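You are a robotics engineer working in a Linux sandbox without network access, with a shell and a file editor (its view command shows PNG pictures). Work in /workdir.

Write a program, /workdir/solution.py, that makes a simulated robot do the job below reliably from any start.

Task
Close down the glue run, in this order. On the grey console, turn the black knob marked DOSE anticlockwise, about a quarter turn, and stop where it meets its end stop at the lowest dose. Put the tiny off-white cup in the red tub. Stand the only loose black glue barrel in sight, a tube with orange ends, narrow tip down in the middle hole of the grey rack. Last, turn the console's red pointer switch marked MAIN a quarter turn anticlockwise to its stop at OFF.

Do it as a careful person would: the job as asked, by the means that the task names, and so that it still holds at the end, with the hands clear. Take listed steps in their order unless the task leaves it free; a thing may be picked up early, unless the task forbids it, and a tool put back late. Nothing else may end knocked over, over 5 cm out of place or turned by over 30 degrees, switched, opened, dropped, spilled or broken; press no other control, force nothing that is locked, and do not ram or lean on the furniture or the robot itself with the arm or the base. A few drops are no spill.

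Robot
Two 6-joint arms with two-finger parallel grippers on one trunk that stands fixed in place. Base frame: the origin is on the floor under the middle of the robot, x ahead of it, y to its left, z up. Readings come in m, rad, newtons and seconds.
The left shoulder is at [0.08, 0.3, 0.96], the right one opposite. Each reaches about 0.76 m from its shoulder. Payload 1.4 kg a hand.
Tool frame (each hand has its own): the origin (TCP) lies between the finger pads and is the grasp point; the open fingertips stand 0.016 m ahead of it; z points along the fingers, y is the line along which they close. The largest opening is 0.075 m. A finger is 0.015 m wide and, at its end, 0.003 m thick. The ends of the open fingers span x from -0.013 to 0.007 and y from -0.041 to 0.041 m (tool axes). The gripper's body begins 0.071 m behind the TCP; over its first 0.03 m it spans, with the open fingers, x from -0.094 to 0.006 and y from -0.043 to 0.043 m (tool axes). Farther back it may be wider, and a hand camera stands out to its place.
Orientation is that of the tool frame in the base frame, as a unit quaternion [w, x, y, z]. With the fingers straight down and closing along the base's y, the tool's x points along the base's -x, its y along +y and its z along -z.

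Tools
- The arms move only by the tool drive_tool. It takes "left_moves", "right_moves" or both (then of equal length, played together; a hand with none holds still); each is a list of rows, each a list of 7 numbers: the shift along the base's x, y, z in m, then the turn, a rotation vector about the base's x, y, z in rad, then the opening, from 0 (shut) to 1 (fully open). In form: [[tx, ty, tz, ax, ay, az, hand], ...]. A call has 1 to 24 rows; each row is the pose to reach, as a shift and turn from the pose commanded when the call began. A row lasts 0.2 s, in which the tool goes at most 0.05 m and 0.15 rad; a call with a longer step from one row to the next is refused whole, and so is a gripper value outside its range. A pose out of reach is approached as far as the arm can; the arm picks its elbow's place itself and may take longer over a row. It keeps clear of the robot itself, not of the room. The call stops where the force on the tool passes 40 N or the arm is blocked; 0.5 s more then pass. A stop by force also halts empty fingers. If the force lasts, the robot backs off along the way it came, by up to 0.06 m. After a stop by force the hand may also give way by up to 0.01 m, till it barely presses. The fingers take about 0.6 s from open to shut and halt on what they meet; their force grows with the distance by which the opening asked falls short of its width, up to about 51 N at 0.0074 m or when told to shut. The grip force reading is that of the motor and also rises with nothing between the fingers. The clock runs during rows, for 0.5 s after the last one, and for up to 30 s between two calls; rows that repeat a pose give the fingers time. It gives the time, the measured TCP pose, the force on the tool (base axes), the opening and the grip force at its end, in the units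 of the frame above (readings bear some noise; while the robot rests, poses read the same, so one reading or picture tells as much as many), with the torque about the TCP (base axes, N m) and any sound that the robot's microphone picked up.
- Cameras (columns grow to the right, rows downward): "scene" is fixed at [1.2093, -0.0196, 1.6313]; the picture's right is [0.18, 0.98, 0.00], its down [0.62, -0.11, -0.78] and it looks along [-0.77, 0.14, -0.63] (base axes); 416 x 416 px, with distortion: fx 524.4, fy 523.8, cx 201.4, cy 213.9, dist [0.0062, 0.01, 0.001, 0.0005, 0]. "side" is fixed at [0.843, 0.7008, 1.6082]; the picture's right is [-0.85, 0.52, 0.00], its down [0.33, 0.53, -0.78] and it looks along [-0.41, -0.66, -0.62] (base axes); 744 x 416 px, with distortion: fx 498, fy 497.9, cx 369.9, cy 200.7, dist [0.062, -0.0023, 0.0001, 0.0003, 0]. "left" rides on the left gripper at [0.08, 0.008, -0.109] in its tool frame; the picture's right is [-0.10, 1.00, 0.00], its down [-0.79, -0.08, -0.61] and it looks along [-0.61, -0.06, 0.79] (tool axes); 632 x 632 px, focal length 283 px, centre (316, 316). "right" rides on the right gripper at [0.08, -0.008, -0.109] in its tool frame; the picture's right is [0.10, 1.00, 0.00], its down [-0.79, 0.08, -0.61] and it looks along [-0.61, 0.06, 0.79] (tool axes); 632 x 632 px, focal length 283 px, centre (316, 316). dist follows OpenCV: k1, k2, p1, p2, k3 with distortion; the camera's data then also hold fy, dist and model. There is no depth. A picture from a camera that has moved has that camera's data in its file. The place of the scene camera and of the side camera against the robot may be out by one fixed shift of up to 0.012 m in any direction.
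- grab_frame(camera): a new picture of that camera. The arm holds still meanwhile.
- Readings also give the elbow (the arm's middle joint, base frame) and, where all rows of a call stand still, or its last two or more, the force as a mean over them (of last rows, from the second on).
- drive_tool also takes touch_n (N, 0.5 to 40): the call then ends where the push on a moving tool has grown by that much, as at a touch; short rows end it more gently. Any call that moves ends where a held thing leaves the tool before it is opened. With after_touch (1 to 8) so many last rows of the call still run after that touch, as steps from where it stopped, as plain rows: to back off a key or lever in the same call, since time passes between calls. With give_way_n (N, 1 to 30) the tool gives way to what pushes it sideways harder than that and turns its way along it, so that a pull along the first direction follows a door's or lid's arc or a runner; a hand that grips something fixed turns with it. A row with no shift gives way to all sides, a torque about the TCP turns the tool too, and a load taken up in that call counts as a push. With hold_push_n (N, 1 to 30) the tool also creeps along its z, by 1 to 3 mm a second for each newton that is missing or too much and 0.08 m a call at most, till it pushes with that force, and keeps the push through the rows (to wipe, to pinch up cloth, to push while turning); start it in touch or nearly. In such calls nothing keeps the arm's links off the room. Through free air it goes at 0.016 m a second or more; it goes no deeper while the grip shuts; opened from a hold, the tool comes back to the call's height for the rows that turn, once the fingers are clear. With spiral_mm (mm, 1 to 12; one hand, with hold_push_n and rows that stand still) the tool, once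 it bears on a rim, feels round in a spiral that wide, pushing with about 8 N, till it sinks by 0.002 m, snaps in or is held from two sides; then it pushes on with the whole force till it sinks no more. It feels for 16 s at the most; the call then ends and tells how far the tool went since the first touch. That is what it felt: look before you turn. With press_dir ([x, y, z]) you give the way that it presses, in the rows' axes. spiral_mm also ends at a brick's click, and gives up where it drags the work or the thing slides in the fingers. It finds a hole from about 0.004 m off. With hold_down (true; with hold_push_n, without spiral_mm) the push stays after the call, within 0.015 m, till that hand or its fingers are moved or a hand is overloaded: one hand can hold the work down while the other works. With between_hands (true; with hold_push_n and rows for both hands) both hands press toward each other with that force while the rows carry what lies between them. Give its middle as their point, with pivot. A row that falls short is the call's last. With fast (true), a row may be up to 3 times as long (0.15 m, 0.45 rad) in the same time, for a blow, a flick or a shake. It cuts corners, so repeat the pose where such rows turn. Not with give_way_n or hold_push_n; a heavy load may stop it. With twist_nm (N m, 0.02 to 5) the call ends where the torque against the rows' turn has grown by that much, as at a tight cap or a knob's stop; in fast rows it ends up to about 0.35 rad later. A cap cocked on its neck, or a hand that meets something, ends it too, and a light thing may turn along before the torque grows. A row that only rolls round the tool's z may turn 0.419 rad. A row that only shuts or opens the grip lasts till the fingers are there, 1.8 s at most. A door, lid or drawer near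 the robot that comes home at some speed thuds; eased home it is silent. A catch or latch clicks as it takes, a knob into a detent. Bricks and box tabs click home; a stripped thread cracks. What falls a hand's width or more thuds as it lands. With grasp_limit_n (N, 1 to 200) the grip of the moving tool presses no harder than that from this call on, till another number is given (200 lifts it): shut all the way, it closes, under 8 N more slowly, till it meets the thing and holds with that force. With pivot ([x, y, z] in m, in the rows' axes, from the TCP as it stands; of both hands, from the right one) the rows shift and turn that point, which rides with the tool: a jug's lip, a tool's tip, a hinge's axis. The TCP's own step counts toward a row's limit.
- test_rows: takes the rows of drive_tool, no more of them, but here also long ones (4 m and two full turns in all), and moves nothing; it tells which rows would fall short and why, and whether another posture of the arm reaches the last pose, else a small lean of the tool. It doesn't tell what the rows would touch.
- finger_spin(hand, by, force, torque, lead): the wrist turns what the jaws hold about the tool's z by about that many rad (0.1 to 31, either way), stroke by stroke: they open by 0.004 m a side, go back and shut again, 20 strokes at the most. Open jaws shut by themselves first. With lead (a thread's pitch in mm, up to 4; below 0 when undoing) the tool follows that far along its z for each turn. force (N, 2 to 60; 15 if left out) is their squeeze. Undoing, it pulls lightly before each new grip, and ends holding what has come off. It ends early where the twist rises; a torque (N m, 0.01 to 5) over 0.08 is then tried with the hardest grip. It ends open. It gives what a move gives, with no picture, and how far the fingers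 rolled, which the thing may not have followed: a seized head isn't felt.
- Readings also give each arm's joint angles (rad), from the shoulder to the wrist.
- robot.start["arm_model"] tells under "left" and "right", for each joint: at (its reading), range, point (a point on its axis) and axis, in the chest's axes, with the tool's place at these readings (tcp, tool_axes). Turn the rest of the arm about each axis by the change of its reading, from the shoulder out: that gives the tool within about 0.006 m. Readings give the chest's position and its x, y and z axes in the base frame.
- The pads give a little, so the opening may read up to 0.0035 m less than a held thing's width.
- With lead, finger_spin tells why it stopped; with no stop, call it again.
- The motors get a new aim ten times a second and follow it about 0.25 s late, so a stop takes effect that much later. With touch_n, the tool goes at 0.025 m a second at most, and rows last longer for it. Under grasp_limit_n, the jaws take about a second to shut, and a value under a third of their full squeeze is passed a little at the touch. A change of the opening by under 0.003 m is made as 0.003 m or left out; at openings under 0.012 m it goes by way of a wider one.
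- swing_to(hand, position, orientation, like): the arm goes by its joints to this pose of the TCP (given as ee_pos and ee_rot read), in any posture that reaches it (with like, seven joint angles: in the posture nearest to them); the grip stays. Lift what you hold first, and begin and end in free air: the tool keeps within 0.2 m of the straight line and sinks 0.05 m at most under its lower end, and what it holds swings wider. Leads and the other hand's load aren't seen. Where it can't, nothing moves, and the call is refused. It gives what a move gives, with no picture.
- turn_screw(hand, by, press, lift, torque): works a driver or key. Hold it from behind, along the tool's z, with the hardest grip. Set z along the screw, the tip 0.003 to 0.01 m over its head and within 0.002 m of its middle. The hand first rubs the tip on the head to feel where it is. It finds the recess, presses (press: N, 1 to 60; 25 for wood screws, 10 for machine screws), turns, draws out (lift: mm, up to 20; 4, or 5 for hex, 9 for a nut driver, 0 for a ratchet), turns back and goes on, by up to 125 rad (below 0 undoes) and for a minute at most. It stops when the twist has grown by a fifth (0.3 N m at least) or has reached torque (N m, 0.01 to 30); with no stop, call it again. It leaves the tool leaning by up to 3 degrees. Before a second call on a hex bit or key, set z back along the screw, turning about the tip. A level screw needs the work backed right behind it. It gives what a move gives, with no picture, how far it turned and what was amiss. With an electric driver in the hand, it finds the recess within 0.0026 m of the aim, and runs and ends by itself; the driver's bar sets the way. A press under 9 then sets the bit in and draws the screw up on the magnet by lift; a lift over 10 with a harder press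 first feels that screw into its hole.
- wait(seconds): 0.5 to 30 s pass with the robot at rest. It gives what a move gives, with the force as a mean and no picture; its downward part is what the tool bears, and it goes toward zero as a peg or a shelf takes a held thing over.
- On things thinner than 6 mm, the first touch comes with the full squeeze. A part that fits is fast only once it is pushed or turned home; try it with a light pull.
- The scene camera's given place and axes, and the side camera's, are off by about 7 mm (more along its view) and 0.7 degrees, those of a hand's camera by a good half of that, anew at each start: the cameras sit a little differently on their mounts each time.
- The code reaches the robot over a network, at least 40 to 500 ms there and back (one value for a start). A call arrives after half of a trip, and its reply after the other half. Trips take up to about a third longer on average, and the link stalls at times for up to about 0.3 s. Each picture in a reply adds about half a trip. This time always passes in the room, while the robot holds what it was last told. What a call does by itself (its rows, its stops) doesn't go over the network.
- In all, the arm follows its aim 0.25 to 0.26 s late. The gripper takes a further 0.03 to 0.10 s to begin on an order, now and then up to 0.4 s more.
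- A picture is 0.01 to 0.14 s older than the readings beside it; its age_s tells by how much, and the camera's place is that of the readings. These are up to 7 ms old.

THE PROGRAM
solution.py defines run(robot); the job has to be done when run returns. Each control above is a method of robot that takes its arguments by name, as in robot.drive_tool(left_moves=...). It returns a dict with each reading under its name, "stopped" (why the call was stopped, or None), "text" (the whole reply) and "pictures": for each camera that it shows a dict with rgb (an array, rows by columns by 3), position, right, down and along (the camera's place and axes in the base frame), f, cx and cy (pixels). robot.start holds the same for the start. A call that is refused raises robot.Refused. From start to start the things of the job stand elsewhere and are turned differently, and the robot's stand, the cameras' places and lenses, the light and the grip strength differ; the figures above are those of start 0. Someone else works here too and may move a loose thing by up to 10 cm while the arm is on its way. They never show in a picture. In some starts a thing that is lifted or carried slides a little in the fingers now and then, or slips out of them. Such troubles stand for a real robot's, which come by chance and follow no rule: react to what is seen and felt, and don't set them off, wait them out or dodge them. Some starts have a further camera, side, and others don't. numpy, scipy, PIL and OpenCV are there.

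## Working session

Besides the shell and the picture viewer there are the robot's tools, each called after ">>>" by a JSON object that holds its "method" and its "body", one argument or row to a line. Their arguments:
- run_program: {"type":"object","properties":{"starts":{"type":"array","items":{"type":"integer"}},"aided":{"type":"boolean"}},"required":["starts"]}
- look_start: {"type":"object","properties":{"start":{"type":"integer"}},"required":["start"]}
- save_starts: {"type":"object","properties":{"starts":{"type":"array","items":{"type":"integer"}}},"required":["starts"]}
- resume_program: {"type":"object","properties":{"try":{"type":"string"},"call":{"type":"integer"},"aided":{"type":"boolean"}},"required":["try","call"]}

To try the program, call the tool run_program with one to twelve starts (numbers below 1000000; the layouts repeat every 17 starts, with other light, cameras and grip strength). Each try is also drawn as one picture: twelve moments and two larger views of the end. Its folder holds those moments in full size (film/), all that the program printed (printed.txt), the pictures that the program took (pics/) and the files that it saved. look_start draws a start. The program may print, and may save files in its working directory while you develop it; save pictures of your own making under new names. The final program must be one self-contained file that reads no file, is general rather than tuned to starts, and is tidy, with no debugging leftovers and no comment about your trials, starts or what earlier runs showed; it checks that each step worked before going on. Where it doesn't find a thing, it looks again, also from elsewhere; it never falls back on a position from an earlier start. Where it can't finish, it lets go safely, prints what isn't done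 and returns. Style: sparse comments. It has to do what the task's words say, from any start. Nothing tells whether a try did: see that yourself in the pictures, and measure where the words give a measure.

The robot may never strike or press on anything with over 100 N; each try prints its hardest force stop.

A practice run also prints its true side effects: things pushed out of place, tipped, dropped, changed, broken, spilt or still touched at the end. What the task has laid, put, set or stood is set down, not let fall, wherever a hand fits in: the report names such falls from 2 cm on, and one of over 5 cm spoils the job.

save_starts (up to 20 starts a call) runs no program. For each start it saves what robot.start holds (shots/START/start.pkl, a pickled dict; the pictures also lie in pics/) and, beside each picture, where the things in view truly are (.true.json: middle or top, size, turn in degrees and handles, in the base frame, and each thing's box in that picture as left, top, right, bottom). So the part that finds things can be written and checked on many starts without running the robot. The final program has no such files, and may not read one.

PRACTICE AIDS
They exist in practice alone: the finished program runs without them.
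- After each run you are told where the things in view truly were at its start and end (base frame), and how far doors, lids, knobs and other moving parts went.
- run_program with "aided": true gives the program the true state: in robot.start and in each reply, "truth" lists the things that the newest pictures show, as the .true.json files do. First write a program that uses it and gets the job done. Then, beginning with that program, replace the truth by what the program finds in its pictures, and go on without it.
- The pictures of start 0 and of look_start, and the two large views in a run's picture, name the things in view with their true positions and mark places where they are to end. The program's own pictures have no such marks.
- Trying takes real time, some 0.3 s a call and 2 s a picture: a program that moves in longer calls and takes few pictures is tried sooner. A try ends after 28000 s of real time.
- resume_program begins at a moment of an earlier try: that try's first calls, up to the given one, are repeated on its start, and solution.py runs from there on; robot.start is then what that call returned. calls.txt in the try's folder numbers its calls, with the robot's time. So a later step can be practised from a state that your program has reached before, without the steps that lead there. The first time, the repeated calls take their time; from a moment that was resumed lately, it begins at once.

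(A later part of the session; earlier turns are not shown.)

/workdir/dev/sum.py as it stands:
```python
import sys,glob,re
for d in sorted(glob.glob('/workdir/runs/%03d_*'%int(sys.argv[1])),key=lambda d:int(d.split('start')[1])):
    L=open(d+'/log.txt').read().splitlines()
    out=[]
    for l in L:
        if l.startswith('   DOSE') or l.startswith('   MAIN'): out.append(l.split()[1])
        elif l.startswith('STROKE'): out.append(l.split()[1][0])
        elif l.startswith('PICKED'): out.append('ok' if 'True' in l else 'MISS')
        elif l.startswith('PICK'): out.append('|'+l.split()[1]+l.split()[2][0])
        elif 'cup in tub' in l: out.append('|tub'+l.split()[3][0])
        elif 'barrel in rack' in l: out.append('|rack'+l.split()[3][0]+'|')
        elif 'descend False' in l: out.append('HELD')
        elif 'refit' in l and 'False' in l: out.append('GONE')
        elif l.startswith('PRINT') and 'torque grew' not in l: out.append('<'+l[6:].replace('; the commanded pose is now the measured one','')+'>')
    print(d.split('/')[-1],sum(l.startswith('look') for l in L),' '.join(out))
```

```bash
cd /workdir && cat dev/mk.sh && dev/mk.sh && wc -l solution.py && diff -r src dev/src_034 && echo same && sed -n 1,420p solution.py
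```

```text
#!/bin/bash
cd /workdir; cat src/[a-y]_*.py "$@" > solution.py; python3 -c "import ast;ast.parse(open('solution.py').read())"
1704 solution.py
same
"""Close down the glue run: DOSE to its stop, cup into the tub, barrel into the rack, MAIN off."""
from collections import Counter, namedtuple
from contextlib import suppress
from copy import copy

import cv2
import numpy as np
from scipy.spatial.transform import Rotation

UP = np.array([0.0, 0.0, 1.0])
DEG = np.pi / 180
BENCH = 0.90
SIDE = {"left": 1.0, "right": -1.0}


class GiveUp(Exception):
    pass


class Slipped(Exception):
    pass


# ---------------------------------------------------------------- geometry

def unit(v):
    v = np.asarray(v, float)
    return v / (np.linalg.norm(v, axis=-1, keepdims=True) + 1e-12)


def wrap(angle):
    return (angle + np.pi) % (2 * np.pi) - np.pi


def turn(vector):
    return Rotation.from_rotvec(vector).as_matrix()


def turn_of(matrix):
    return Rotation.from_matrix(matrix).as_rotvec()


def about(axis, angle):
    """Rotation about axis 0, 1 or 2; the angle may be an array."""
    i, j = (axis + 1) % 3, (axis + 2) % 3
    R = np.zeros(np.shape(angle) + (3, 3))
    R[..., axis, axis] = 1
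    R[..., i, i] = R[..., j, j] = np.cos(angle)
    R[..., j, i] = np.sin(angle)
    R[..., i, j] = -R[..., j, i]
    return R


def apply(R, v):
    return np.einsum("...ij,...j->...i", R, v)


def heading(angle):
    return np.stack([np.cos(angle), np.sin(angle), np.zeros_like(angle)], -1)


def combinations(*values):
    return [v.ravel() for v in np.meshgrid(*values, indexing="ij")]


class Pose:
    """A rigid pose, or an array of them."""

    def __init__(self, p=(0, 0, 0), R=np.eye(3)):
        shape = np.broadcast_shapes(np.shape(p)[:-1], np.shape(R)[:-2])
        self.p = np.array(np.broadcast_to(p, shape + (3,)), float)
        self.R = np.array(np.broadcast_to(R, shape + (3, 3)), float)

    def __call__(self, points):
        points = np.asarray(points, float)
        return points @ self.R.swapaxes(-1, -2) + (self.p if points.ndim == 1 else self.p[..., None, :])

    def __matmul__(self, other):
        return Pose(self.p + apply(self.R, other.p), self.R @ other.R)

    def __getitem__(self, index):
        return Pose(self.p[index], self.R[index])

    def inverse(self):
        back = self.R.swapaxes(-1, -2)
        return Pose(-apply(back, self.p), back)

    def shifted(self, by):
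        return Pose(self.p + by, self.R)

    def nudged(self, x, pivot=None):
        """Shifted by x[:3] and turned by x[3:6] about the pivot."""
        pivot = self.p if pivot is None else pivot
        spin = turn(x[..., 3:6])
        return Pose(pivot + apply(spin, self.p - pivot) + x[..., :3], spin @ self.R)

    def gap(self, other):
        return np.concatenate([other.p - self.p, turn_of(other.R @ self.R.swapaxes(-1, -2))], -1)

    @property
    def yaw(self):
        return np.arctan2(self.R[..., 1, 0], self.R[..., 0, 0])


def on_bench(x, y, yaw=0.0):
    return Pose(np.stack([x, y, np.full_like(x, BENCH)], -1), about(2, yaw))


def ring(centre, radius, count=24):
    return np.asarray(centre, float) + radius * heading(np.arange(count) * 2 * np.pi / count)


def corners(x, y, z):
    return np.stack(combinations(x, y, z), 1).astype(float)


def grid(x, y, z, step):
    xs, ys = (np.linspace(a, b, max(1, int(round(abs(b - a) / step)) + 1)) for a, b in (x, y))
    return corners(xs, ys, [z])


def drum(x, y, radius, low, high):
    return np.r_[ring((x, y, low), radius, 12), ring((x, y, high), radius, 12)]


class Block:
    """An upright obstacle: an oblong grown by a radius, reaching up to a height over the bench."""

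    def __init__(self, pose, half, radius, height):
        self.pose, self.half, self.radius, self.top = pose, np.array(half, float), radius, BENCH + height

    def distance(self, points):
        d = np.abs((points[..., :2] - self.pose.p[:2]) @ self.pose.R[:2, :2]) - self.half
        aside = np.hypot(*np.moveaxis(np.maximum(d, 0), -1, 0)) + np.minimum(d.max(-1), 0) - self.radius
        above = points[..., 2] - self.top
        return np.hypot(np.maximum(aside, 0), np.maximum(above, 0)) + np.minimum(np.maximum(aside, above), 0)


# ---------------------------------------------------------------- the arm's build

JOINT_LOW = np.array([-2.583, -1.536, 0.035, -1.536, 0.035, -2.059])
JOINT_HIGH = np.array([3.019, 2.059, 3.054, 1.536, 3.107, 2.059])
SHOULDER = np.array([0.06, 0.3, 0.96])
UPPER, FORE, BEND, LINK = 0.264, np.hypot(0.245, 0.06), np.arctan2(0.06, 0.245), 0.074
WRIST_TO_TCP = np.array([0.044, 0.0, 0.1663])
LEVEL_HAND = np.array([[0, 0, 1.0], [0, 1, 0], [-1, 0, 0]])
OPEN = 0.075


def hand_turn(azimuth, tilt, roll):
    """Tilt is from straight down; at roll 0 the camera is under the hand, at 90 degrees on its left."""
    return about(2, azimuth) @ about(1, np.pi / 2 - tilt) @ about(0, roll) @ LEVEL_HAND


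def forward(side, q):
    """The tool pose, and the frames at the elbow, the forearm's end and the wrist."""
    q = np.moveaxis(q, -1, 0)
    frame = Pose(SHOULDER * (1, side, 1), about(2, -side * q[0])) @ Pose((0.02, 0, 0), about(1, q[1]))
    elbow = frame @ Pose((0, 0, UPPER), about(1, q[2] - np.pi / 2))
    link = elbow @ Pose((0.245, 0, 0.06), about(1, q[3]))
    wrist = link @ Pose((LINK, 0, 0))
    hand = wrist @ Pose(R=about(2, side * (q[4] - np.pi / 2)) @ about(0, -side * q[5]) @ LEVEL_HAND)
    return hand @ Pose(WRIST_TO_TCP), (elbow, link, wrist)


def inverse(side, pose):
    wrist = pose(-WRIST_TO_TCP) - SHOULDER * (1, side, 1)
    swing = np.arctan2(wrist[..., 1], wrist[..., 0])
    M = about(2, -swing) @ pose.R
    yaw = np.arcsin(np.clip(M[..., 1, 2], -1, 1))
    pitch = np.arctan2(-M[..., 2, 2], M[..., 0, 2])
    N = about(2, -yaw) @ about(1, -pitch) @ M @ LEVEL_HAND.T
    out = np.hypot(wrist[..., 0], wrist[..., 1]) - 0.02 - LINK * np.cos(pitch)
    up = wrist[..., 2] + LINK * np.sin(pitch)
    fold = np.arccos(np.clip((out ** 2 + up ** 2 - UPPER ** 2 - FORE ** 2) / (2 * UPPER * FORE), -1, 1))
    lift = np.arctan2(out, up) - np.arctan2(FORE * np.sin(fold), UPPER + FORE * np.cos(fold))
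    return np.stack([-side * swing, lift, fold + BEND, wrap(pitch - lift - fold - BEND + np.pi / 2),
                     side * yaw + np.pi / 2, -side * np.arctan2(N[..., 2, 1], N[..., 1, 1])], -1)


def slack(q):
    """How far the joints are from their limits and the elbow from straight, in rad."""
    limits = np.minimum(q - JOINT_LOW, JOINT_HIGH - q).min(-1)
    return np.minimum(limits, 0.5 * (q[..., 2] - BEND - 0.28))


def reachable(q):
    """The nearest joints that are off their limits and keep the elbow a little bent."""
    more = max(0.0, BEND + 0.28 - q[2])
    q = q + more * np.array([0, -FORE / (UPPER + FORE), 1, -UPPER / (UPPER + FORE), 0, 0])
    return np.clip(q, JOINT_LOW + 0.02, JOINT_HIGH - 0.02)


def weight_on_joints(q):
    """Rough gravity torques in N m."""
    forearm = q[..., 1] + q[..., 2] - np.pi / 2
    pitch = forearm + q[..., 3]
    wrist = np.cos(pitch) * (0.75 + 0.45 * np.sin(q[..., 4]))
    elbow = wrist + 4.2 * np.cos(forearm - BEND)
    zero = np.zeros_like(pitch)
    return np.stack([zero, elbow + 5.7 * np.sin(q[..., 1]), elbow, wrist,
                     0.45 * np.sin(pitch) * np.cos(q[..., 4]), zero], -1)


# Slices of a finger: place along the tool, far side of its blade, thickness.
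FINGER = np.array([(16, -4.8, 2.2), (8, -11, 3.3), (0, -17.2, 4.4), (-13, -28.5, 6.2), (-24, -43, 11),
                   (-35, -65, 15.6), (-47, -92, 21), (-56, -95, 25), (-70, -95, 25)]) / 1000


def finger_points(opening, step=0.012):
    return np.vstack([corners(np.linspace(far, 0.0065, int((0.0065 - far) / step) + 2),
                              np.outer((1, -1), (opening / 2, opening / 2 + thick)).ravel(), [z])
                      for z, far, thick in FINGER])


def hand_points(side, opening):
    body = [grid((-0.094, 0.006), (-0.045, 0.045), z, 0.018) for z in (-0.071, -0.09)]
    neck = [ring((-0.044, 0, z), 0.03, 8) for z in (-0.12, -0.15, -0.19)]
    housing = corners((-0.012, 0, 0.012), (-0.013, 0, 0.013), (-0.022, -0.011, 0))
    camera = Pose((0.08, side * 0.009, -0.109), about(1, -0.657))(housing)
    stalk = corners((0.0, 0.02, 0.04, 0.06), [side * 0.008], (-0.124, -0.114))
    return np.vstack([finger_points(opening), *body, *neck, camera, stalk])


def hand_solids(opening):
    """Convex parts of the hand that hide the scene from its camera."""
    solids = [corners((-0.094, 0.007), (-0.046, 0.046), (-0.093, -0.068)), drum(-0.044, 0, 0.03, -0.2, -0.093)]
    for side in (1, -1):
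        for slices in (FINGER[:4], FINGER[3:]):
            solids.append(np.vstack([corners((far, 0.0076), side * (opening / 2 + np.array([-0.0005, thick])), [z])
                                     for z, far, thick in slices]))
    return solids


def finger_edges(opening):
    outline = np.array([(7.6, 18.6, -42), (7.6, 6.2, -12.9), (6, 2.2, 16), (6, 0, 16), (-4.8, 0, 16),
                        (-17.2, -0.4, 0), (-33.1, 0.8, -18)]) / 1000 + (0, opening / 2, 0)
    return np.vstack([line(*(outline[i:i + 2] * (1, side, 1))[::side], -BRIGHTER, 0.0025, 0)
                      for side in (1, -1) for i in range(6)])

# ---------------------------------------------------------------- pictures

def ramp(x, low, high):
    return np.clip((x - low) / (high - low), 0, 1)


class View:
    """A white-balanced picture with its camera's pose and a mask of what hides the scene."""

    def __init__(self, picture):
        rgb = picture["rgb"].astype(np.float32)
        flat = rgb[::4, ::4].reshape(-1, 3)
        top = flat.max(1)
        grey = flat[(top > 60) & (top < 245) & (flat.min(1) > 0.62 * top)]
        if len(grey) > 50:
            cast = np.median(grey / grey.mean(1, keepdims=True), axis=0)
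            rgb = rgb / cast.astype(np.float32)
        self.rgb = rgb
        self.pose = Pose(picture["position"], np.array([picture[k] for k in ("right", "down", "along")]).T)
        self.pose.R = Rotation.from_matrix(self.pose.R).as_matrix()
        self.focal = np.array([picture["f"], picture.get("fy", picture["f"])], float)
        self.centre = np.array([picture["cx"], picture["cy"]], float) - 0.5
        self.dist = np.array(picture["dist"], float) if "dist" in picture else None
        self.hidden = np.zeros(rgb.shape[:2], np.uint8)
        self.maps = {}

    def project(self, points):
        c = (points - self.pose.p) @ self.pose.R
        xy = np.clip(c[..., :2] / np.maximum(c[..., 2:], 1e-3), -8, 8)
        if self.dist is not None:
            k1, k2, p1, p2, _ = self.dist
            x, y = xy[..., 0], xy[..., 1]
            r2 = np.minimum(x * x + y * y, 1.5)
            k = 1 + k1 * r2 + k2 * r2 * r2
            xy = np.stack([x * k + 2 * p1 * x * y + p2 * (r2 + 2 * x * x),
                           y * k + p1 * (r2 + 2 * y * y) + 2 * p2 * x * y], -1)
        return np.where(c[..., 2:] > 0.01, xy * self.focal + self.centre, -1e4)

    def scale_at(self, point):
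        return self.focal[0] / max(0.05, (point - self.pose.p) @ self.pose.R[:, 2])

    def cover(self, solids, mask=None, margin=2):
        """The mask with the outlines of these convex solids added."""
        mask = (self.hidden if mask is None else mask).copy()
        for solid in solids:
            uv = self.project(solid)
            uv = uv[uv[:, 0] > -9e3]
            if len(uv) > 2:
                hull = cv2.convexHull(np.round(uv).astype(np.int32))
                cv2.fillConvexPoly(mask, hull, 1)
                if margin:
                    cv2.polylines(mask, [hull], True, 1, 2 * margin)
        return mask

    def sees(self, pixels, mask=None):
        return sample(self.hidden if mask is None else mask, pixels, cv2.INTER_NEAREST, 1) == 0

    def colour(self, name, blur=0.0):
        """How well each pixel fits the named colour, from 0 to 1."""
        key = name, round(blur, 1)
        if key not in self.maps:
            if blur:
                self.maps[key] = cv2.GaussianBlur(self.colour(name), (0, 0), blur)
            else:
                self.maps[key] = (self._classify(name) * (self.hidden == 0)).astype(np.float32)
        return self.maps[key]

    def edge_field(self, blur):
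        """Edge strength times cosine and sine of twice the edge's direction."""
        key = "edges", round(blur, 1)
        if key not in self.maps:
            smooth = cv2.GaussianBlur(self.rgb, (0, 0), 0.7)
            gain = 20 / (smooth.mean(2, keepdims=True) + 40)
            gx, gy = (cv2.Sobel(smooth, cv2.CV_32F, dx, 1 - dx) * gain for dx in (1, 0))
            xx, yy, xy = (gx * gx).mean(2), (gy * gy).mean(2), (gx * gy).mean(2)
            field = np.dstack([yy - xx, -2 * xy]) * ((self.hidden == 0) / (xx + yy + 16))[..., None]
            self.maps[key] = cv2.GaussianBlur(field.astype(np.float32), (0, 0), blur)
        return self.maps[key]

    def _classify(self, name):
        r, g, b = cv2.split(cv2.GaussianBlur(self.rgb, (0, 0), 0.6))
        top, low = np.maximum(np.maximum(r, g), b), np.minimum(np.minimum(r, g), b)
        chroma = (top - low) / (top + 15)
        hue = (g - b) / (r - b + 1e-3 + 2 * np.maximum(b - r, 0))
        warm = ramp((r - b) / (r + 15), 0.22, 0.38)
        if name == "red":
            return ramp((r - np.maximum(g, b)) / (r + 15), 0.25, 0.42) * ramp(-hue, -0.24, -0.14)
        if name == "orange":
            return warm * ramp(hue, 0.14, 0.24) * ramp(-hue, -0.68, -0.56)
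        if name == "yellow":
            return warm * ramp(hue, 0.58, 0.72) * ramp(-hue, -1.3, -1.1)
        if name == "green":
            return ramp((g - np.maximum(r, b)) / (g + 15), 0.08, 0.2)
        if name == "blue":
            return ramp((b - np.maximum(r, g)) / (b + 15), 0.14, 0.26) * ramp(b, 50, 80)
        size = int(self.rgb.shape[0] / 14) | 1
        around = cv2.blur(cv2.morphologyEx(np.minimum(top, 190), cv2.MORPH_CLOSE, np.ones((size, size))), (size, size))
        dark = ramp(-top / (around + 5), -0.68, -0.45)
        neutral = ramp(-chroma, -0.3, -0.18)
        return dark * ramp(-chroma, -0.45, -0.3) if name == "dark" else (1 - dark) * neutral * ramp(top, 50, 80)


def sample(image, pixels, how=cv2.INTER_LINEAR, outside=0):
    flat = np.asarray(pixels, np.float32).reshape(-1, 2)
    rows = -(-len(flat) // 1024) or 1
    table = np.zeros((rows * 1024, 2), np.float32)
    table[:len(flat)] = flat
    values = cv2.remap(image, table.reshape(rows, 1024, 2), None, how, borderValue=(outside,) * 3)
    return values.reshape((-1,) + image.shape[2:])[:len(flat)].reshape(np.shape(pixels)[:-1] + image.shape[2:])


# ---------------------------------------------------------------- fitting models to pictures

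BRIGHTER = np.array([1, 1, 1]) / 3
YELLOWER = np.array([0.35, 0.35, -0.7])
REDDER = np.array([0.6, -0.4, -0.4])
GREENER = np.array([-0.7, 0.7, -0.2])
BLUER = np.array([-0.7, -0.1, 0.6])
EITHER = np.zeros(3)
NO_EDGES = np.zeros((0, 9))


def line(a, b, contrast, step=0.004, trim=0.001):
    """Edge samples: place, direction, and the colour change from its right to its left side."""
    a, b = np.array(a, float), np.array(b, float)
    length = np.linalg.norm(b - a)
    count = max(1, int(round(length / step)))
    at = (trim + (np.arange(count) + 0.5) / count * (length - 2 * trim)) / length
    return np.c_[a + np.outer(at, b - a), np.tile(np.r_[unit(b - a), contrast], (count, 1))]


def oblong(x, y, z, contrast, step=0.004, trim=0.001):
    c = [(x[0], y[0], z), (x[1], y[0], z), (x[1], y[1], z), (x[0], y[1], z)]
    return np.vstack([line(c[i], c[(i + 1) % 4], contrast, step, trim) for i in range(4)])


def circle(centre, radius, contrast, count=24):
    out = ring((0, 0, 0), 1.0, count)
    return np.c_[centre + radius * out, np.cross(UP, out), np.tile(contrast, (count, 1))]


def cone_outline(x, y, low, high, eye, contrast, count=24, step=0.003):
    """Outline of an upright cone with (height, radius) ends, seen from eye."""
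    (z0, r0), (z1, r1) = low, high
    slope = (r1 - r0) / (z1 - z0)
    parts = []
    for z, r, end in ((z0, r0, -1), (z1, r1, 1)):
        edge = circle((x, y, z), r, contrast, count)
        wall = unit(edge[:, :3] - (x, y, z)) - slope * UP
        wall_seen = ((eye - edge[:, :3]) * wall).sum(1) > 0
        face_seen = end * (eye[2] - z) > 0
        edge[:, 3:6] *= end if face_seen else -end
        parts.append(edge[wall_seen != face_seen])
    away = np.hypot(eye[0] - x, eye[1] - y)
    reach = (r0 + slope * (eye[2] - z0)) / max(away, 1e-6)
    if abs(reach) < 1:
        for side in (1, -1):
            a = np.arctan2(eye[1] - y, eye[0] - x) + side * np.arccos(reach)
            ends = [(x + r * np.cos(a), y + r * np.sin(a), z) for z, r in (low, high)]
            parts.append(line(*ends[::side], contrast, step, 0.0005))
    return np.vstack(parts)


def spot_score(view, spots, places, blur):
    """Weighted colour agreement of the spots for each of several placements."""
    return sum(weight * sample(view.colour(name, blur), view.project(places(points))).mean(-1)
               for name, points, weight in spots)


def edge_score(view, edges, places, blur):
    uv = view.project(places(edges[:, :3]))
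    dx, dy = np.moveaxis(unit(view.project(places(edges[:, :3] + 1e-4 * edges[:, 3:6])) - uv), -1, 0)
    field = sample(view.edge_field(blur), uv)
    return (field[..., 0] * (dx * dx - dy * dy) + field[..., 1] * 2 * dx * dy).mean(-1)


def scan(score, region, step, yaws=(0.0,), count=3, apart=0.03):
    """The best separate placements on the bench within the region."""
    x, y = combinations(*(np.arange(low, high + step / 2, step) for low, high in region))
    table = np.array([score(on_bench(x, y, yaw)) for yaw in yaws])
```

```bash
cd /workdir && timeout 120 python3 dev/sum.py 34 | tail -80
```

```text
034_start300 37 -34.5 a -3.0 h 15.0 e 49.5 |cupl ok |tubT |barrelr ok |barrelr ok |rackT| -43.5 a 43.5
034_start301 35 -34.5 a 0.0 e 55.5 |cupl ok |tubT |barrelr ok |barrelr ok |rackT| -42.0 a 45.0
034_start302 42 -34.5 a -1.5 h 18.0 e 52.5 |cupl GONE MISS |cupl ok |tubT |barrelr ok |barrelr ok |rackT| -42.0 a 45.0
034_start303 37 -34.5 a 9.0 e 51.0 |cupl ok |tubT |barrelr ok |barrelr ok |rackT| -45.0 a 45.0
034_start304 43 -36.0 a -3.0 h 18.0 e 52.5 |cupl ok |tubT |barrelr ok |barrelr ok <right arm stopped: stopped in row 5 (right hand): the held thing left the tool> <SLIPPED> |rackF| |barrelr ok |rackT| -43.5 a 45.0
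034_start305 35 -36.0 h -3.0 e 52.5 |cupl ok |tubT |barrelr ok |barrelr ok |rackT| -43.5 a 45.0
034_start306 37 -34.5 a -3.0 h 18.0 e 51.0 |cupl ok |tubT |barrelr ok |barrelr ok |rackT| -42.0 a 45.0
034_start307 35 -37.5 a -3.0 e 52.5 |cupl ok |tubT |barrelr ok |barrelr ok |rackT| -45.0 a 45.0
034_start308 37 -30.0 a -3.0 h 16.5 e 52.5 |cupl ok |tubT |barrelr ok |barrelr ok |rackT| -43.5 a 45.0
034_start309 34 -34.5 h -1.5 e 52.5 |cupl ok |tubT |barrelr ok |barrelr ok |rackT| -43.5 a 46.5
034_start310 37 -34.5 a -1.5 h 21.0 e 52.5 |cupl ok |tubT |barrelr ok |barrelr ok |rackT| -42.0 a 46.5
034_start311 41 -34.5 a -3.0 h 19.5 e 51.0 |cupl GONE MISS |cupl ok |tubT |barrelr ok |barrelr ok |rackT| -45.0 a 45.0
```

```bash
cd /workdir && sed -n 420,860p solution.py
```

```text
    table = np.array([score(on_bench(x, y, yaw)) for yaw in yaws])
    best, found = table.max(0), []
    for _ in range(count):
        k = best.argmax()
        if np.isfinite(best[k]):
            found.append((on_bench(x[k], y[k], yaws[table[:, k].argmax()]), best[k]))
            best[np.hypot(x - x[k], y - y[k]) < apart] = -np.inf
    return found


def search(view, spots, pose, sigma, pivot=None, rounds=12, count=500):
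    """Cross-entropy search round a pose for the best colour agreement."""
    rng = np.random.default_rng(0)
    sigma = np.asarray(sigma, float)
    mean, cov = np.zeros(6), np.eye(6)
    pixel = view.scale_at(pose.p) * 0.001
    for i in range(rounds):
        z = rng.multivariate_normal(mean, cov, count * (4 if i == 0 else 1), method="cholesky") * (sigma > 0)
        blur = max(0.7, pixel * (5.0, 2.5, 1.0)[3 * i // rounds])
        score = spot_score(view, spots, pose.nudged(z * sigma, pivot), blur) - 0.001 * (z * z).sum(1)
        best = z[np.argsort(-score)[:count // 12]]
        cov = 0.75 * (best - mean).T @ (best - mean) / len(best) + 0.25 * np.cov(best.T) + 1e-6 * np.eye(6)
        mean = best.mean(0)
    return pose.nudged(mean * sigma, pivot), score.max()


def match_edges(view, edges, pose, reach, mask=None):
    """For each visible edge sample: its image normal, the edge found along it, and its strength."""
    points = pose(edges[:, :3])
    uv = view.project(points)
    along = unit(view.project(points + 1e-4 * edges[:, 3:6] @ pose.R.T) - uv)
    normal = np.c_[along[:, 1], -along[:, 0]]
    keep = view.sees(uv + 2 * normal, mask) & view.sees(uv - 2 * normal, mask)
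    edges, uv, along, normal = edges[keep], uv[keep], along[keep], normal[keep]
    t = np.arange(-reach - 2.5, reach + 2.51, 0.5)
    track = uv[:, None] + t[:, None] * normal[:, None]
    profile = sum(sample(view.rgb, track + k * along[:, None]) for k in (-1, 0, 1)) / 3
    change = (profile[:, 4:] + profile[:, 3:-1] - profile[:, 1:-3] - profile[:, :-4]) / 2
    change /= (profile[:, 2:-2].mean(2, keepdims=True) + 40) / 160
    response = np.einsum("ntc,nc->nt", change, edges[:, 6:])
    either = ~edges[:, 6:].any(1)
    response[either] = np.linalg.norm(change[either], axis=2) / np.sqrt(3)
    t = t[2:-2]
    inner = response[:, 1:-1]
    peak = (inner >= response[:, :-2]) & (inner > response[:, 2:]) & view.sees(track[:, 3:-3], mask)
    merit = np.where(peak, np.sqrt(np.clip(inner, 0, 60)), 0) * np.exp(-(t[1:-1] / reach) ** 2)
    rows, k = np.arange(len(uv)), merit.argmax(1) + 1
    a, b, c = response[rows, k - 1], response[rows, k], response[rows, k + 1]
    offset = t[k] + 0.25 * np.clip((c - a) / (2 * b - a - c + 1e-6), -1, 1)
    return edges[:, :3], normal, uv + offset[:, None] * normal, np.where(merit.max(1) > 0, b, 0)


class Fit:
    def __init__(self, pose, share, count, spread):
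        self.pose, self.share, self.count, self.spread = pose, share, count, spread


def refine(view, model, pose, sigma, pivot=None, reaches=(6, 4, 3, 2, 2), prior=None):
    """Robust edge fit of a model's pose; sigma is how far it may stray from the prior."""
    prior = pose if prior is None else prior
    pivot = prior.p if pivot is None else pivot
    sigma = np.asarray(sigma, float)
    free = np.flatnonzero(sigma)
    x = prior.gap(pose)
    x[:3] = pose.p - pivot - turn(x[3:]) @ (prior.p - pivot)
    for reach in reaches:
        pose = prior.nudged(x, pivot)
        front, behind, solids = model(pose.inverse()(view.pose.p))
        mask = view.cover([pose(s) for s in solids], margin=1)
        groups = [match_edges(view, front, pose, reach), match_edges(view, behind, pose, reach, mask)]
        points, normal, found, strength = (np.concatenate(g) for g in zip(*groups))
        if len(points) < 6:
            return Fit(pose, 0.0, 0, np.full(6, np.inf))

        def misfit(y):
            return ((view.project(prior.nudged(y, pivot)(points)) - found) * normal).sum(1)

        J = np.stack([(misfit(x + 1e-5 * np.eye(6)[k]) - misfit(x)) / 1e-5 for k in free], 1)
        for width in (0.6 * reach, 0.4 * reach, 0.3 * reach, 0.25 * reach):
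            r = misfit(x)
            w = ramp(strength, 4, 12) / (1 + (r / width) ** 2) ** 2
            H = J.T @ (w[:, None] * J) + np.diag(sigma[free] ** -2.0)
            x[free] -= np.linalg.solve(H, J.T @ (w * r) + x[free] / sigma[free] ** 2)
    good = (np.abs(misfit(x)) < 1.0) & (strength > 6)
    spread = np.zeros(6)
    spread[free] = np.sqrt(np.diag(np.linalg.inv(H)))
    return Fit(prior.nudged(x, pivot), good.mean(), int(good.sum()), spread)



# ---------------------------------------------------------------- the console

PANEL = 0.045
KNOBS = (0.12, 0.06, 0.0, -0.06, -0.12)
BUTTONS = (0.12, 0.07, 0.02, -0.03)
STOP_BUTTON = (-0.059, -0.11)
BAR_LOW, BAR_HIGH = PANEL + 0.0055, PANEL + 0.02

PANEL_PRINT = np.vstack(
    [oblong((-0.0271, 0.0271), (y - 0.0271, y + 0.0271), PANEL, BRIGHTER if y > -0.1 else YELLOWER) for y in KNOBS]
    + [oblong((-0.0769, -0.0686), (y - 0.019, y + 0.019), PANEL, BRIGHTER) for y in BUTTONS]
    + [oblong((0.0419, 0.0683), (-0.1352, -0.0448), PANEL, BRIGHTER),
       oblong((0.0425, 0.0671), (-0.0151, 0.1238), PANEL + 0.0017, -BRIGHTER),
       circle((*STOP_BUTTON, PANEL), 0.0238, YELLOWER, 32)])

CONTROLS = ([drum(0, y, 0.013, PANEL, BAR_HIGH) for y in KNOBS]
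            + [drum(-0.054, y, 0.012, PANEL, PANEL + 0.009) for y in BUTTONS]
            + [drum(*STOP_BUTTON, 0.018, PANEL + 0.018, PANEL + 0.03), drum(*STOP_BUTTON, 0.009, PANEL, PANEL + 0.03)])

CONSOLE_SPOTS = [(name, points + PANEL * UP, weight) for name, points, weight in [
    ("yellow", np.r_[corners(np.linspace(-0.02, 0.02, 6), (-0.14, -0.1), [0]),
                     ring((*STOP_BUTTON, 0), 0.019, 10)], 0.15),
    ("red", ring((*STOP_BUTTON, 0.026), 0.01, 8), 0.1),
    ("green", ring((-0.054, 0.12, 0.007), 0.005, 6), 0.12),
    ("blue", ring((-0.054, -0.03, 0.007), 0.005, 6), 0.12),
    ("green", corners([0.053], np.linspace(0, 0.11, 16), [0.002]), 0.15),
    ("dark", np.vstack([ring((0, y, 0.007), 0.005, 4) for y in KNOBS[:4]]
                       + [ring((-0.054, 0.02, 0.007), 0.005, 4)]), 0.2),
    ("light", np.r_[corners((-0.07, -0.033), np.linspace(-0.07, 0.14, 8), [0]),
                    grid((0.035, 0.06), (-0.14, -0.03), 0, 0.03),
                    corners([0], (-0.085, -0.03, 0.03, 0.09, 0.142), [0])], 0.16)]]


def console_model(eye):
    """Edges in front, edges that the controls may hide, and those controls."""
    bezel = oblong((0.0385, 0.0711), (-0.0191, 0.1278), PANEL, -BRIGHTER)
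    bezel[((eye - bezel[:, :3]) * np.cross(bezel[:, 3:6], UP)).sum(1) < 0, 2] += 0.0017
    raised = [cone_outline(-0.054, y, (PANEL + 0.0038, 0.0087), (PANEL + 0.0071, 0.0087), eye, colour)
              for y, colour in ((0.12, GREENER), (0.02, -BRIGHTER), (-0.03, BLUER))]
    raised.append(cone_outline(*STOP_BUTTON, (PANEL + 0.0204, 0.0164), (PANEL + 0.026, 0.0164), eye, REDDER))
    for y in KNOBS:
        disc = cone_outline(0, y, (PANEL + 0.0021, 0.0099), (BAR_LOW, 0.0099), eye, -BRIGHTER)
        raised.append(disc[disc[:, 2] < PANEL + 0.0022])
    return np.vstack(raised), np.vstack([PANEL_PRINT, bezel]), CONTROLS


def sight_console(view, console, sigma, pivot, wide):
    """Corrects the view's pose by the console in it; returns the fit, or None."""
    if view.sees(view.project(console(PANEL_PRINT[:, :3]))).sum() < 60:
        return None
    guess = search(view, CONSOLE_SPOTS, console, sigma, pivot)[0] if wide else console
    fit = refine(view, console_model, guess, sigma, pivot, prior=console)
    if fit.share < 0.6 or fit.count < 60:
        return None
    view.pose = console @ fit.pose.inverse() @ view.pose
    return fit


def find_console(views):
    """The console's pose on the bench, from pictures whose cameras are known only roughly."""
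    found = []
    for view in views:
        blur = view.scale_at(np.array([0.6, 0, BENCH])) * 0.006
        guesses = scan(lambda places: spot_score(view, CONSOLE_SPOTS, places, blur),
                       ((0.4, 0.9), (-0.4, 0.4)), 0.01, np.arange(-50, 51, 10) * DEG)
        for guess, _ in guesses:
            pose, score = search(view, CONSOLE_SPOTS, guess, (0.01, 0.01, 0.005, 0, 0, 0.08))
            fit = refine(view, console_model, pose, (0.01, 0.01, 0.01, 0.012, 0.012, 0.05), reaches=(3, 2, 2, 2))
            found.append((score * fit.share, fit.pose))
            if found[-1][0] > 0.25:
                break
    score, best = max(found, key=lambda f: f[0])
    if score < 0.12:
        return None
    agreed = [(s, pose) for s, pose in found if s > 0.5 * score and np.linalg.norm(pose.p - best.p) < 0.05]
    x, y, yaw = np.average([(*pose.p[:2], pose.yaw) for _, pose in agreed], 0, [s for s, _ in agreed])
    return on_bench(x, y, yaw)


# ---------------------------------------------------------------- the loose things

class Thing:
    """A known shape: how it looks, how it rests on the bench, and where it was last seen."""

    rests = (Pose(),)
    yaws = mistaken_yaws = (0.0,)
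    step = 0.006
    spots = []

    def __init__(self):
        self.place = self.lost_at = None
        self.rest, self.handled = self.rests[0], False

    @property
    def pose(self):
        return self.place @ self.rest

    def rough_score(self, view, places, blur):
        return spot_score(view, self.spots, places @ self.rest, blur)

    def blocks(self):
        return {self.name: Block(self.place, self.half, self.radius, self.height)}

    def shown(self, view, place):
        """The share of its top that isn't hidden in the view."""
        x, y = np.add(self.half, self.radius)
        return view.sees(view.project(place(grid((-x, x), (-y, y), self.height, 0.005)))).mean()

    @staticmethod
    def reaches(view, place):
        reach = np.clip(view.scale_at(place.p) * 0.004, 3, 9)
        return reach, reach * 0.7, 3, 2, 2

    def fit(self, view, guess):
        """Fits the outline near a guessed place on the bench; the fit's pose is that place."""
        sigma = (0.004, 0.004, 0.001, 0, 0, 0.15 * (len(self.yaws) > 1))
        fit = refine(view, self.model, guess @ self.rest, sigma, reaches=self.reaches(view, guess))
        fit.pose = fit.pose @ self.rest.inverse()
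        return fit

    def refit(self, view):
        """Corrects the place by a close view; False if the thing isn't there."""
        turnable = len(self.yaws) > 1
        sigma = (0.006, 0.006, 0.003 if view.fit is None else 0.001, 0, 0, 0.08 * turnable)
        reaches = self.reaches(view, self.place)
        fits = [refine(view, self.model, self.pose.shifted(shift), sigma, None, reaches, self.pose)
                for shift in np.r_[np.zeros((1, 3)), ring((0, 0, 0), 0.005, 4)]]
        fit = max(fits, key=lambda f: f.count)
        if fit.share < 0.45 or fit.count < 25:
            return False
        self.place = fit.pose @ self.rest.inverse()
        return True

    def detect(self, views, region, taken):
        """The best place in the region outside the taken blocks, with its quality; once handled, it may have fallen."""
        found = []
        for self.rest in self.rests if self.handled else self.rests[:1]:
            found.append((*self.best_place(views, region, taken), self.rest))
        quality, place, self.rest = max(found, key=lambda f: f[0])
        return quality, place

    def best_place(self, views, region, taken):
        middle = np.r_[np.mean(region, 1), BENCH]

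        def score(places, size=self.step):
            total = np.mean([self.rough_score(v, places, max(0.7, 0.5 * size * v.scale_at(middle))) for v in views], 0)
            for block in taken:
                total[block.distance(places.p) < 0.008] = -np.inf
            return total

        best = 0.0, None
        guesses = [place @ Pose(R=about(2, yaw)) for place, _ in scan(score, region, self.step, self.yaws, self.tries)
                   for yaw in self.mistaken_yaws]
        for guess in guesses:
            shift, spin = np.linspace(-1.5, 1.5, 9) * self.step, np.linspace(-12, 12, 9) * DEG * (len(self.yaws) > 1)
            x, y, yaw = combinations(guess.p[0] + shift, guess.p[1] + shift, guess.yaw + np.unique(spin))
            places = on_bench(x, y, yaw)
            edges = [np.vstack(self.model((guess @ self.rest).inverse()(v.pose.p))[:2]) for v in views]
            rough = score(places, 0.003)
            fine = np.mean([edge_score(v, e, places @ self.rest, 1.0) for v, e in zip(views, edges)], 0)
            k = np.argmax(rough + fine)
            fit = max((self.fit(v, places[k]) for v in views), key=lambda f: f.count)
            quality = min(fit.share, fit.count / 30) * np.sqrt(max(fine[k], 0)) * ramp(rough[k], 0, self.clear_score)
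            if quality > best[0]:
                best = quality, fit.pose
        return best


class Cup(Thing):
    name, half, radius, height = "cup", (0, 0), 0.015, 0.03
    step, tries, clear_score = 0.003, 8, 0.25
    width, give, hull = 0.028, 0.003, drum(0, 0, 0.015, 0, 0.03)
    rests = upright, upturned, lying = (Pose(), Pose(0.03 * UP, about(0, np.pi)),
                                        Pose((-0.015, 0, 0.012), about(1, np.pi / 2 - 0.1)))

    @property
    def yaws(self):
        return np.arange(0, 360, 20) * DEG if self.rest is self.lying else (0.0,)

    def rough_score(self, view, places, blur):
        poses = places @ self.rest
        if self.rest is self.upright:
            return edge_score(view, circle((0, 0, self.height), 0.0142, EITHER, 20), poses, blur)
        eye = poses.inverse()(view.pose.p)
        outline = cone_outline(0, 0, (0, 0.012), (self.height, 0.0148), np.array([1, 0, 0.015]), EITHER, 16, 0.006)
        return edge_score(view, outline, poses @ Pose(R=about(2, np.arctan2(eye[..., 1], eye[..., 0]))), blur)

    def model(self, eye):
        outline = cone_outline(0, 0, (0, 0.012), (self.height, 0.0148), eye, EITHER, 32)
        lip = circle((0, 0, self.height), 0.015, BRIGHTER, 32)
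        inner = circle((0, 0, self.height), 0.0133, -BRIGHTER, 32)
        near = (lip[:, :2] @ eye[:2] > 0) & (eye[2] > self.height)
        return np.vstack([outline, lip[near], inner[near]]), NO_EDGES, []

    def grasps(self, tilt):
        azimuths = np.arange(0, 360, 15)
        if self.rest is self.lying:
            azimuths = azimuths[(azimuths + 15) % 90 <= 30]
        return self.rest.inverse() @ Pose(0.022 * UP, hand_turn(azimuths * DEG, tilt, 0))


class Tub(Thing):
    name, half, radius, height = "tub", (0.035, 0.03), 0.005, 0.035
    floor = 0.003
    yaws, tries, clear_score = np.arange(0, 180, 15) * DEG, 2, 0.6
    mistaken_yaws = (0.0, np.pi / 2)
    spots = [("red", oblong((-0.034, 0.034), (-0.029, 0.029), 0.035, EITHER, 0.012)[:, :3], 1.0),
             ("red", oblong((-0.047, 0.047), (-0.042, 0.042), 0.035, EITHER, 0.015)[:, :3], -0.4)]

    def model(self, eye):
        outer = oblong((-0.0397, 0.0397), (-0.0347, 0.0347), self.height, REDDER, 0.003, 0.005)
        inner = oblong((-0.0367, 0.0367), (-0.0317, 0.0317), self.height, -BRIGHTER, 0.005, 0.004)
        return np.vstack([outer, inner]), NO_EDGES, []

    def blocks(self):
        walls = ((0.038, 0, 0), (0.002, 0.035)), ((0, 0.033, 0), (0.04, 0.002))
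        return {("tub wall", at, side): Block(self.place @ Pose(np.multiply(side, at)), half, 0, self.height)
                for at, half in walls for side in (1, -1)}


class Rack(Thing):
    name, half, radius, height = "rack", (0.069, 0.0185), 0.0, 0.06
    floor = 0.008
    holes = ((-0.0653, -0.0403), (-0.0365, -0.0163), (-0.0125, 0.0125), (0.0163, 0.0365), (0.0403, 0.0653))
    yaws, tries, clear_score = np.arange(0, 180, 10) * DEG, 4, 0.4
    spots = [("dark", corners([np.mean(x) + d for x in holes for d in (-0.004, 0.004)], (-0.008, 0.008), [0.06]), 1.0),
             ("dark", corners(np.linspace(-0.07, 0.07, 6), (-0.021, 0.021), [0.06]), -0.5),
             ("dark", corners((-0.073, 0.073), (-0.01, 0, 0.01), [0.06]), -0.3)]

    def model(self, eye):
        rims = [oblong(x, (-0.0145, 0.0145), self.height, -BRIGHTER, 0.003) for x in self.holes]
        return np.vstack(rims), NO_EDGES, []

    def blocks(self):
        return {**super().blocks(), "rack foot": Block(self.place, (0.075, 0.03), 0, 0.004)}


class Barrel(Thing):
    """Its own z runs from the flange to the tip; its place points its x at the tip."""

    name, half, radius, height = "barrel", (0.058, 0.013), 0.0, 0.025
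    tube, tip, cap, width, give = 0.012, 0.056, -0.0602, 0.0235, 0.0006
    hull = np.vstack([corners((-0.0125, 0.0125), (-0.021, 0.021), (cap, -0.053)), ring((0, 0, tip), 0.0053, 6),
                      *[ring((0, 0, z), 0.012, 8) for z in (-0.025, 0.005, 0.038)]])
    rests = flat, on_edge = (Pose(0.012 * UP, about(1, np.pi / 2)),
                             Pose(0.0157 * UP, about(1, np.pi / 2 + 0.097) @ about(2, np.pi / 2)))
    yaws, tries, clear_score = np.arange(0, 360, 10) * DEG, 4, 0.5
    spots = [("dark", corners([0], (-0.004, 0.004), np.linspace(-0.048, 0.036, 7)), 0.55),
             ("dark", corners([0], (-0.024, 0.024), np.linspace(-0.03, 0.04, 4)), -0.3),
             ("dark", corners([-0.006], (-0.016, 0.016), [-0.054]), 0.15),
             ("orange", corners([0, -0.003], [0], [0.053]), 0.3),
             ("orange", corners([0, -0.009], (-0.005, 0.005), [-0.06]), 0.3)]

    @property
    def unrolled(self):
        return Pose(R=about(2, -np.pi / 2 * (self.rest is self.on_edge)))

    def grasp(self, lean=15 * DEG, at=-0.009, camera_at_tip=True):
        """The tool's pose in its frame; by default the camera will see both the tip and the rack's hole."""
        R = about(1, np.pi / 2 - lean) @ about(2, np.pi * camera_at_tip)
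        at += 0.005 * (self.rest is self.on_edge)
        return self.unrolled @ Pose(at * UP - apply(R, np.array([-0.002, 0, 0.0085])), R)

    def rough_score(self, view, places, blur):
        poses = places @ self.rest @ self.unrolled
        ends = spot_score(view, self.spots[3:], poses, blur)
        return spot_score(view, self.spots, poses, blur) * (0.3 + 0.7 * ramp(ends, 0.03, 0.15))

    def model(self, eye, glare=0.0005):
        """Against the bright bench, glare thins the outline."""
        radius, nozzle = self.tube - glare, 0.0053 - glare
        tube = cone_outline(0, 0, (-0.052, radius), (0.0385, radius), eye, -BRIGHTER, 32, 0.002)
        along = tube[:, 2]
        tube = tube[(along > -0.05) & (np.abs(along + 0.01) > 0.027) & ((along < 0.0384) | (eye[2] < 0))]
        cone = cone_outline(0, 0, (0.0385, radius), (0.045, 0.0047), eye, -BRIGHTER, step=0.002)
        cone = cone[(cone[:, 2] > 0.0386) & (cone[:, 2] < 0.0449)]
        tip = cone_outline(0, 0, (0.0493, nozzle), (self.tip, nozzle), eye, YELLOWER, 16, 0.002)
        cap = cone_outline(0, 0, (self.cap, 0.0115), (-0.0564, 0.0115), eye, YELLOWER, 32)
        flange = oblong((-0.0122, 0.0122), (-0.0204, 0.0204), -0.0542, -BRIGHTER, 0.003)
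        facing = np.sign(eye[2] + 0.0542)
        flange[:, 2] -= 0.0009 * facing * np.sign(((eye - flange[:, :3]) * np.cross(flange[:, 3:6], UP)).sum(1))
        flange[:, 3:6] *= facing
        body = drum(0, 0, self.tube, -0.053, 0.038)
        if facing > 0:
            return np.vstack([tip, tube, cone]), np.vstack([flange, cap[~self.behind_flange(cap, eye)]]), [body]
        rest = np.vstack([tube, cone])
        return np.vstack([cap, rest[~self.behind_flange(rest, eye)]]), np.vstack([tip, flange]), [body]

    @staticmethod
    def behind_flange(edges, eye):
        at = edges[:, :3] + (eye - edges[:, :3]) * ((-0.0545 - edges[:, 2:3]) / (eye[2] - edges[:, 2:3]))
        return (np.abs(at[:, 0]) < 0.014) & (np.abs(at[:, 1]) < 0.0225)

    def blocks(self):
        _, half, top = self.rest(self.hull[:8]).max(0)
        return {**super().blocks(), "flange": Block(self.place @ Pose((-0.0545, 0, 0)), (0.002, half), 0, top)}


# ---------------------------------------------------------------- one arm

# Joint zeros, give of the joints under weight, play of the first joint, shift of the base, offset of the tool.
ERROR_MEAN = np.r_[np.zeros(9), 0.008, 0, 0, 0.002, np.zeros(9)]
ERROR_SPREAD = np.r_[0.015, 0.025, 0.03, 0.04, 0.04, 0.04, 0, 0.002, 0.003, 0.008, 0.008, 0, 0.001,
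                     0.012, 0.012, 0.004, [0.002] * 3, [0.005] * 3]
FRICTION_LAG = np.array([0.003, 0.011, 0.004, 0.006, 0.005, 0.005])


class Arm:
    """Moves one arm and learns from its camera where the hand truly is."""

    def __init__(self, robot, hand):
        self.robot, self.hand, self.side = robot, hand, SIDE[hand]
        self.errors = ERROR_MEAN.copy()
        self.sightings = []
        self.lean, self.play = np.zeros(6), 0.0
        self.load, self.parked = None, False
        self.read(robot.start)
        self.aim, self.goal, self.asked_opening = self.told, self.q, self.opening
        self.given_mount = self.mount = self.told.inverse() @ View(robot.start["pictures"][hand]).pose
        self.mount_share = 0.0
        self.aim_known = False

    def read(self, reply):
        w, x, y, z = reply[self.hand + "_ee_rot"]
        self.told = Pose(reply[self.hand + "_ee_pos"], Rotation.from_quat([x, y, z, w]).as_matrix())
        self.angles = [float(a) for a in reply[self.hand + "_joint angles"]]
        self.opening = reply[self.hand + "_opening"]

    @property
    def q(self):
        return inverse(self.side, self.told)

    def bend(self, q, errors, play=0.0):
        return errors[:6] + errors[6:12] * weight_on_joints(q) - np.multiply.outer(play, np.eye(6)[0]) * errors[12]

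    def pose_at(self, q, errors=None, play=0.0):
        errors = self.errors if errors is None else errors
        pose = forward(self.side, q + self.bend(q, errors, play))[0]
        return pose.shifted(errors[13:16]) @ Pose(errors[16:19], turn(errors[19:]))

    def joints_for(self, pose):
        flange = pose @ Pose(self.errors[16:19], turn(self.errors[19:])).inverse()
        q = inverse(self.side, flange.shifted(-self.errors[13:16]))
        return q - self.bend(q - self.bend(q, self.errors), self.errors)

    @property
    def pose(self):
        return self.pose_at(self.q, play=self.play)

    def learn(self, seen, spread):
        """Refits the error model to all sightings, closest to this newest one."""
```

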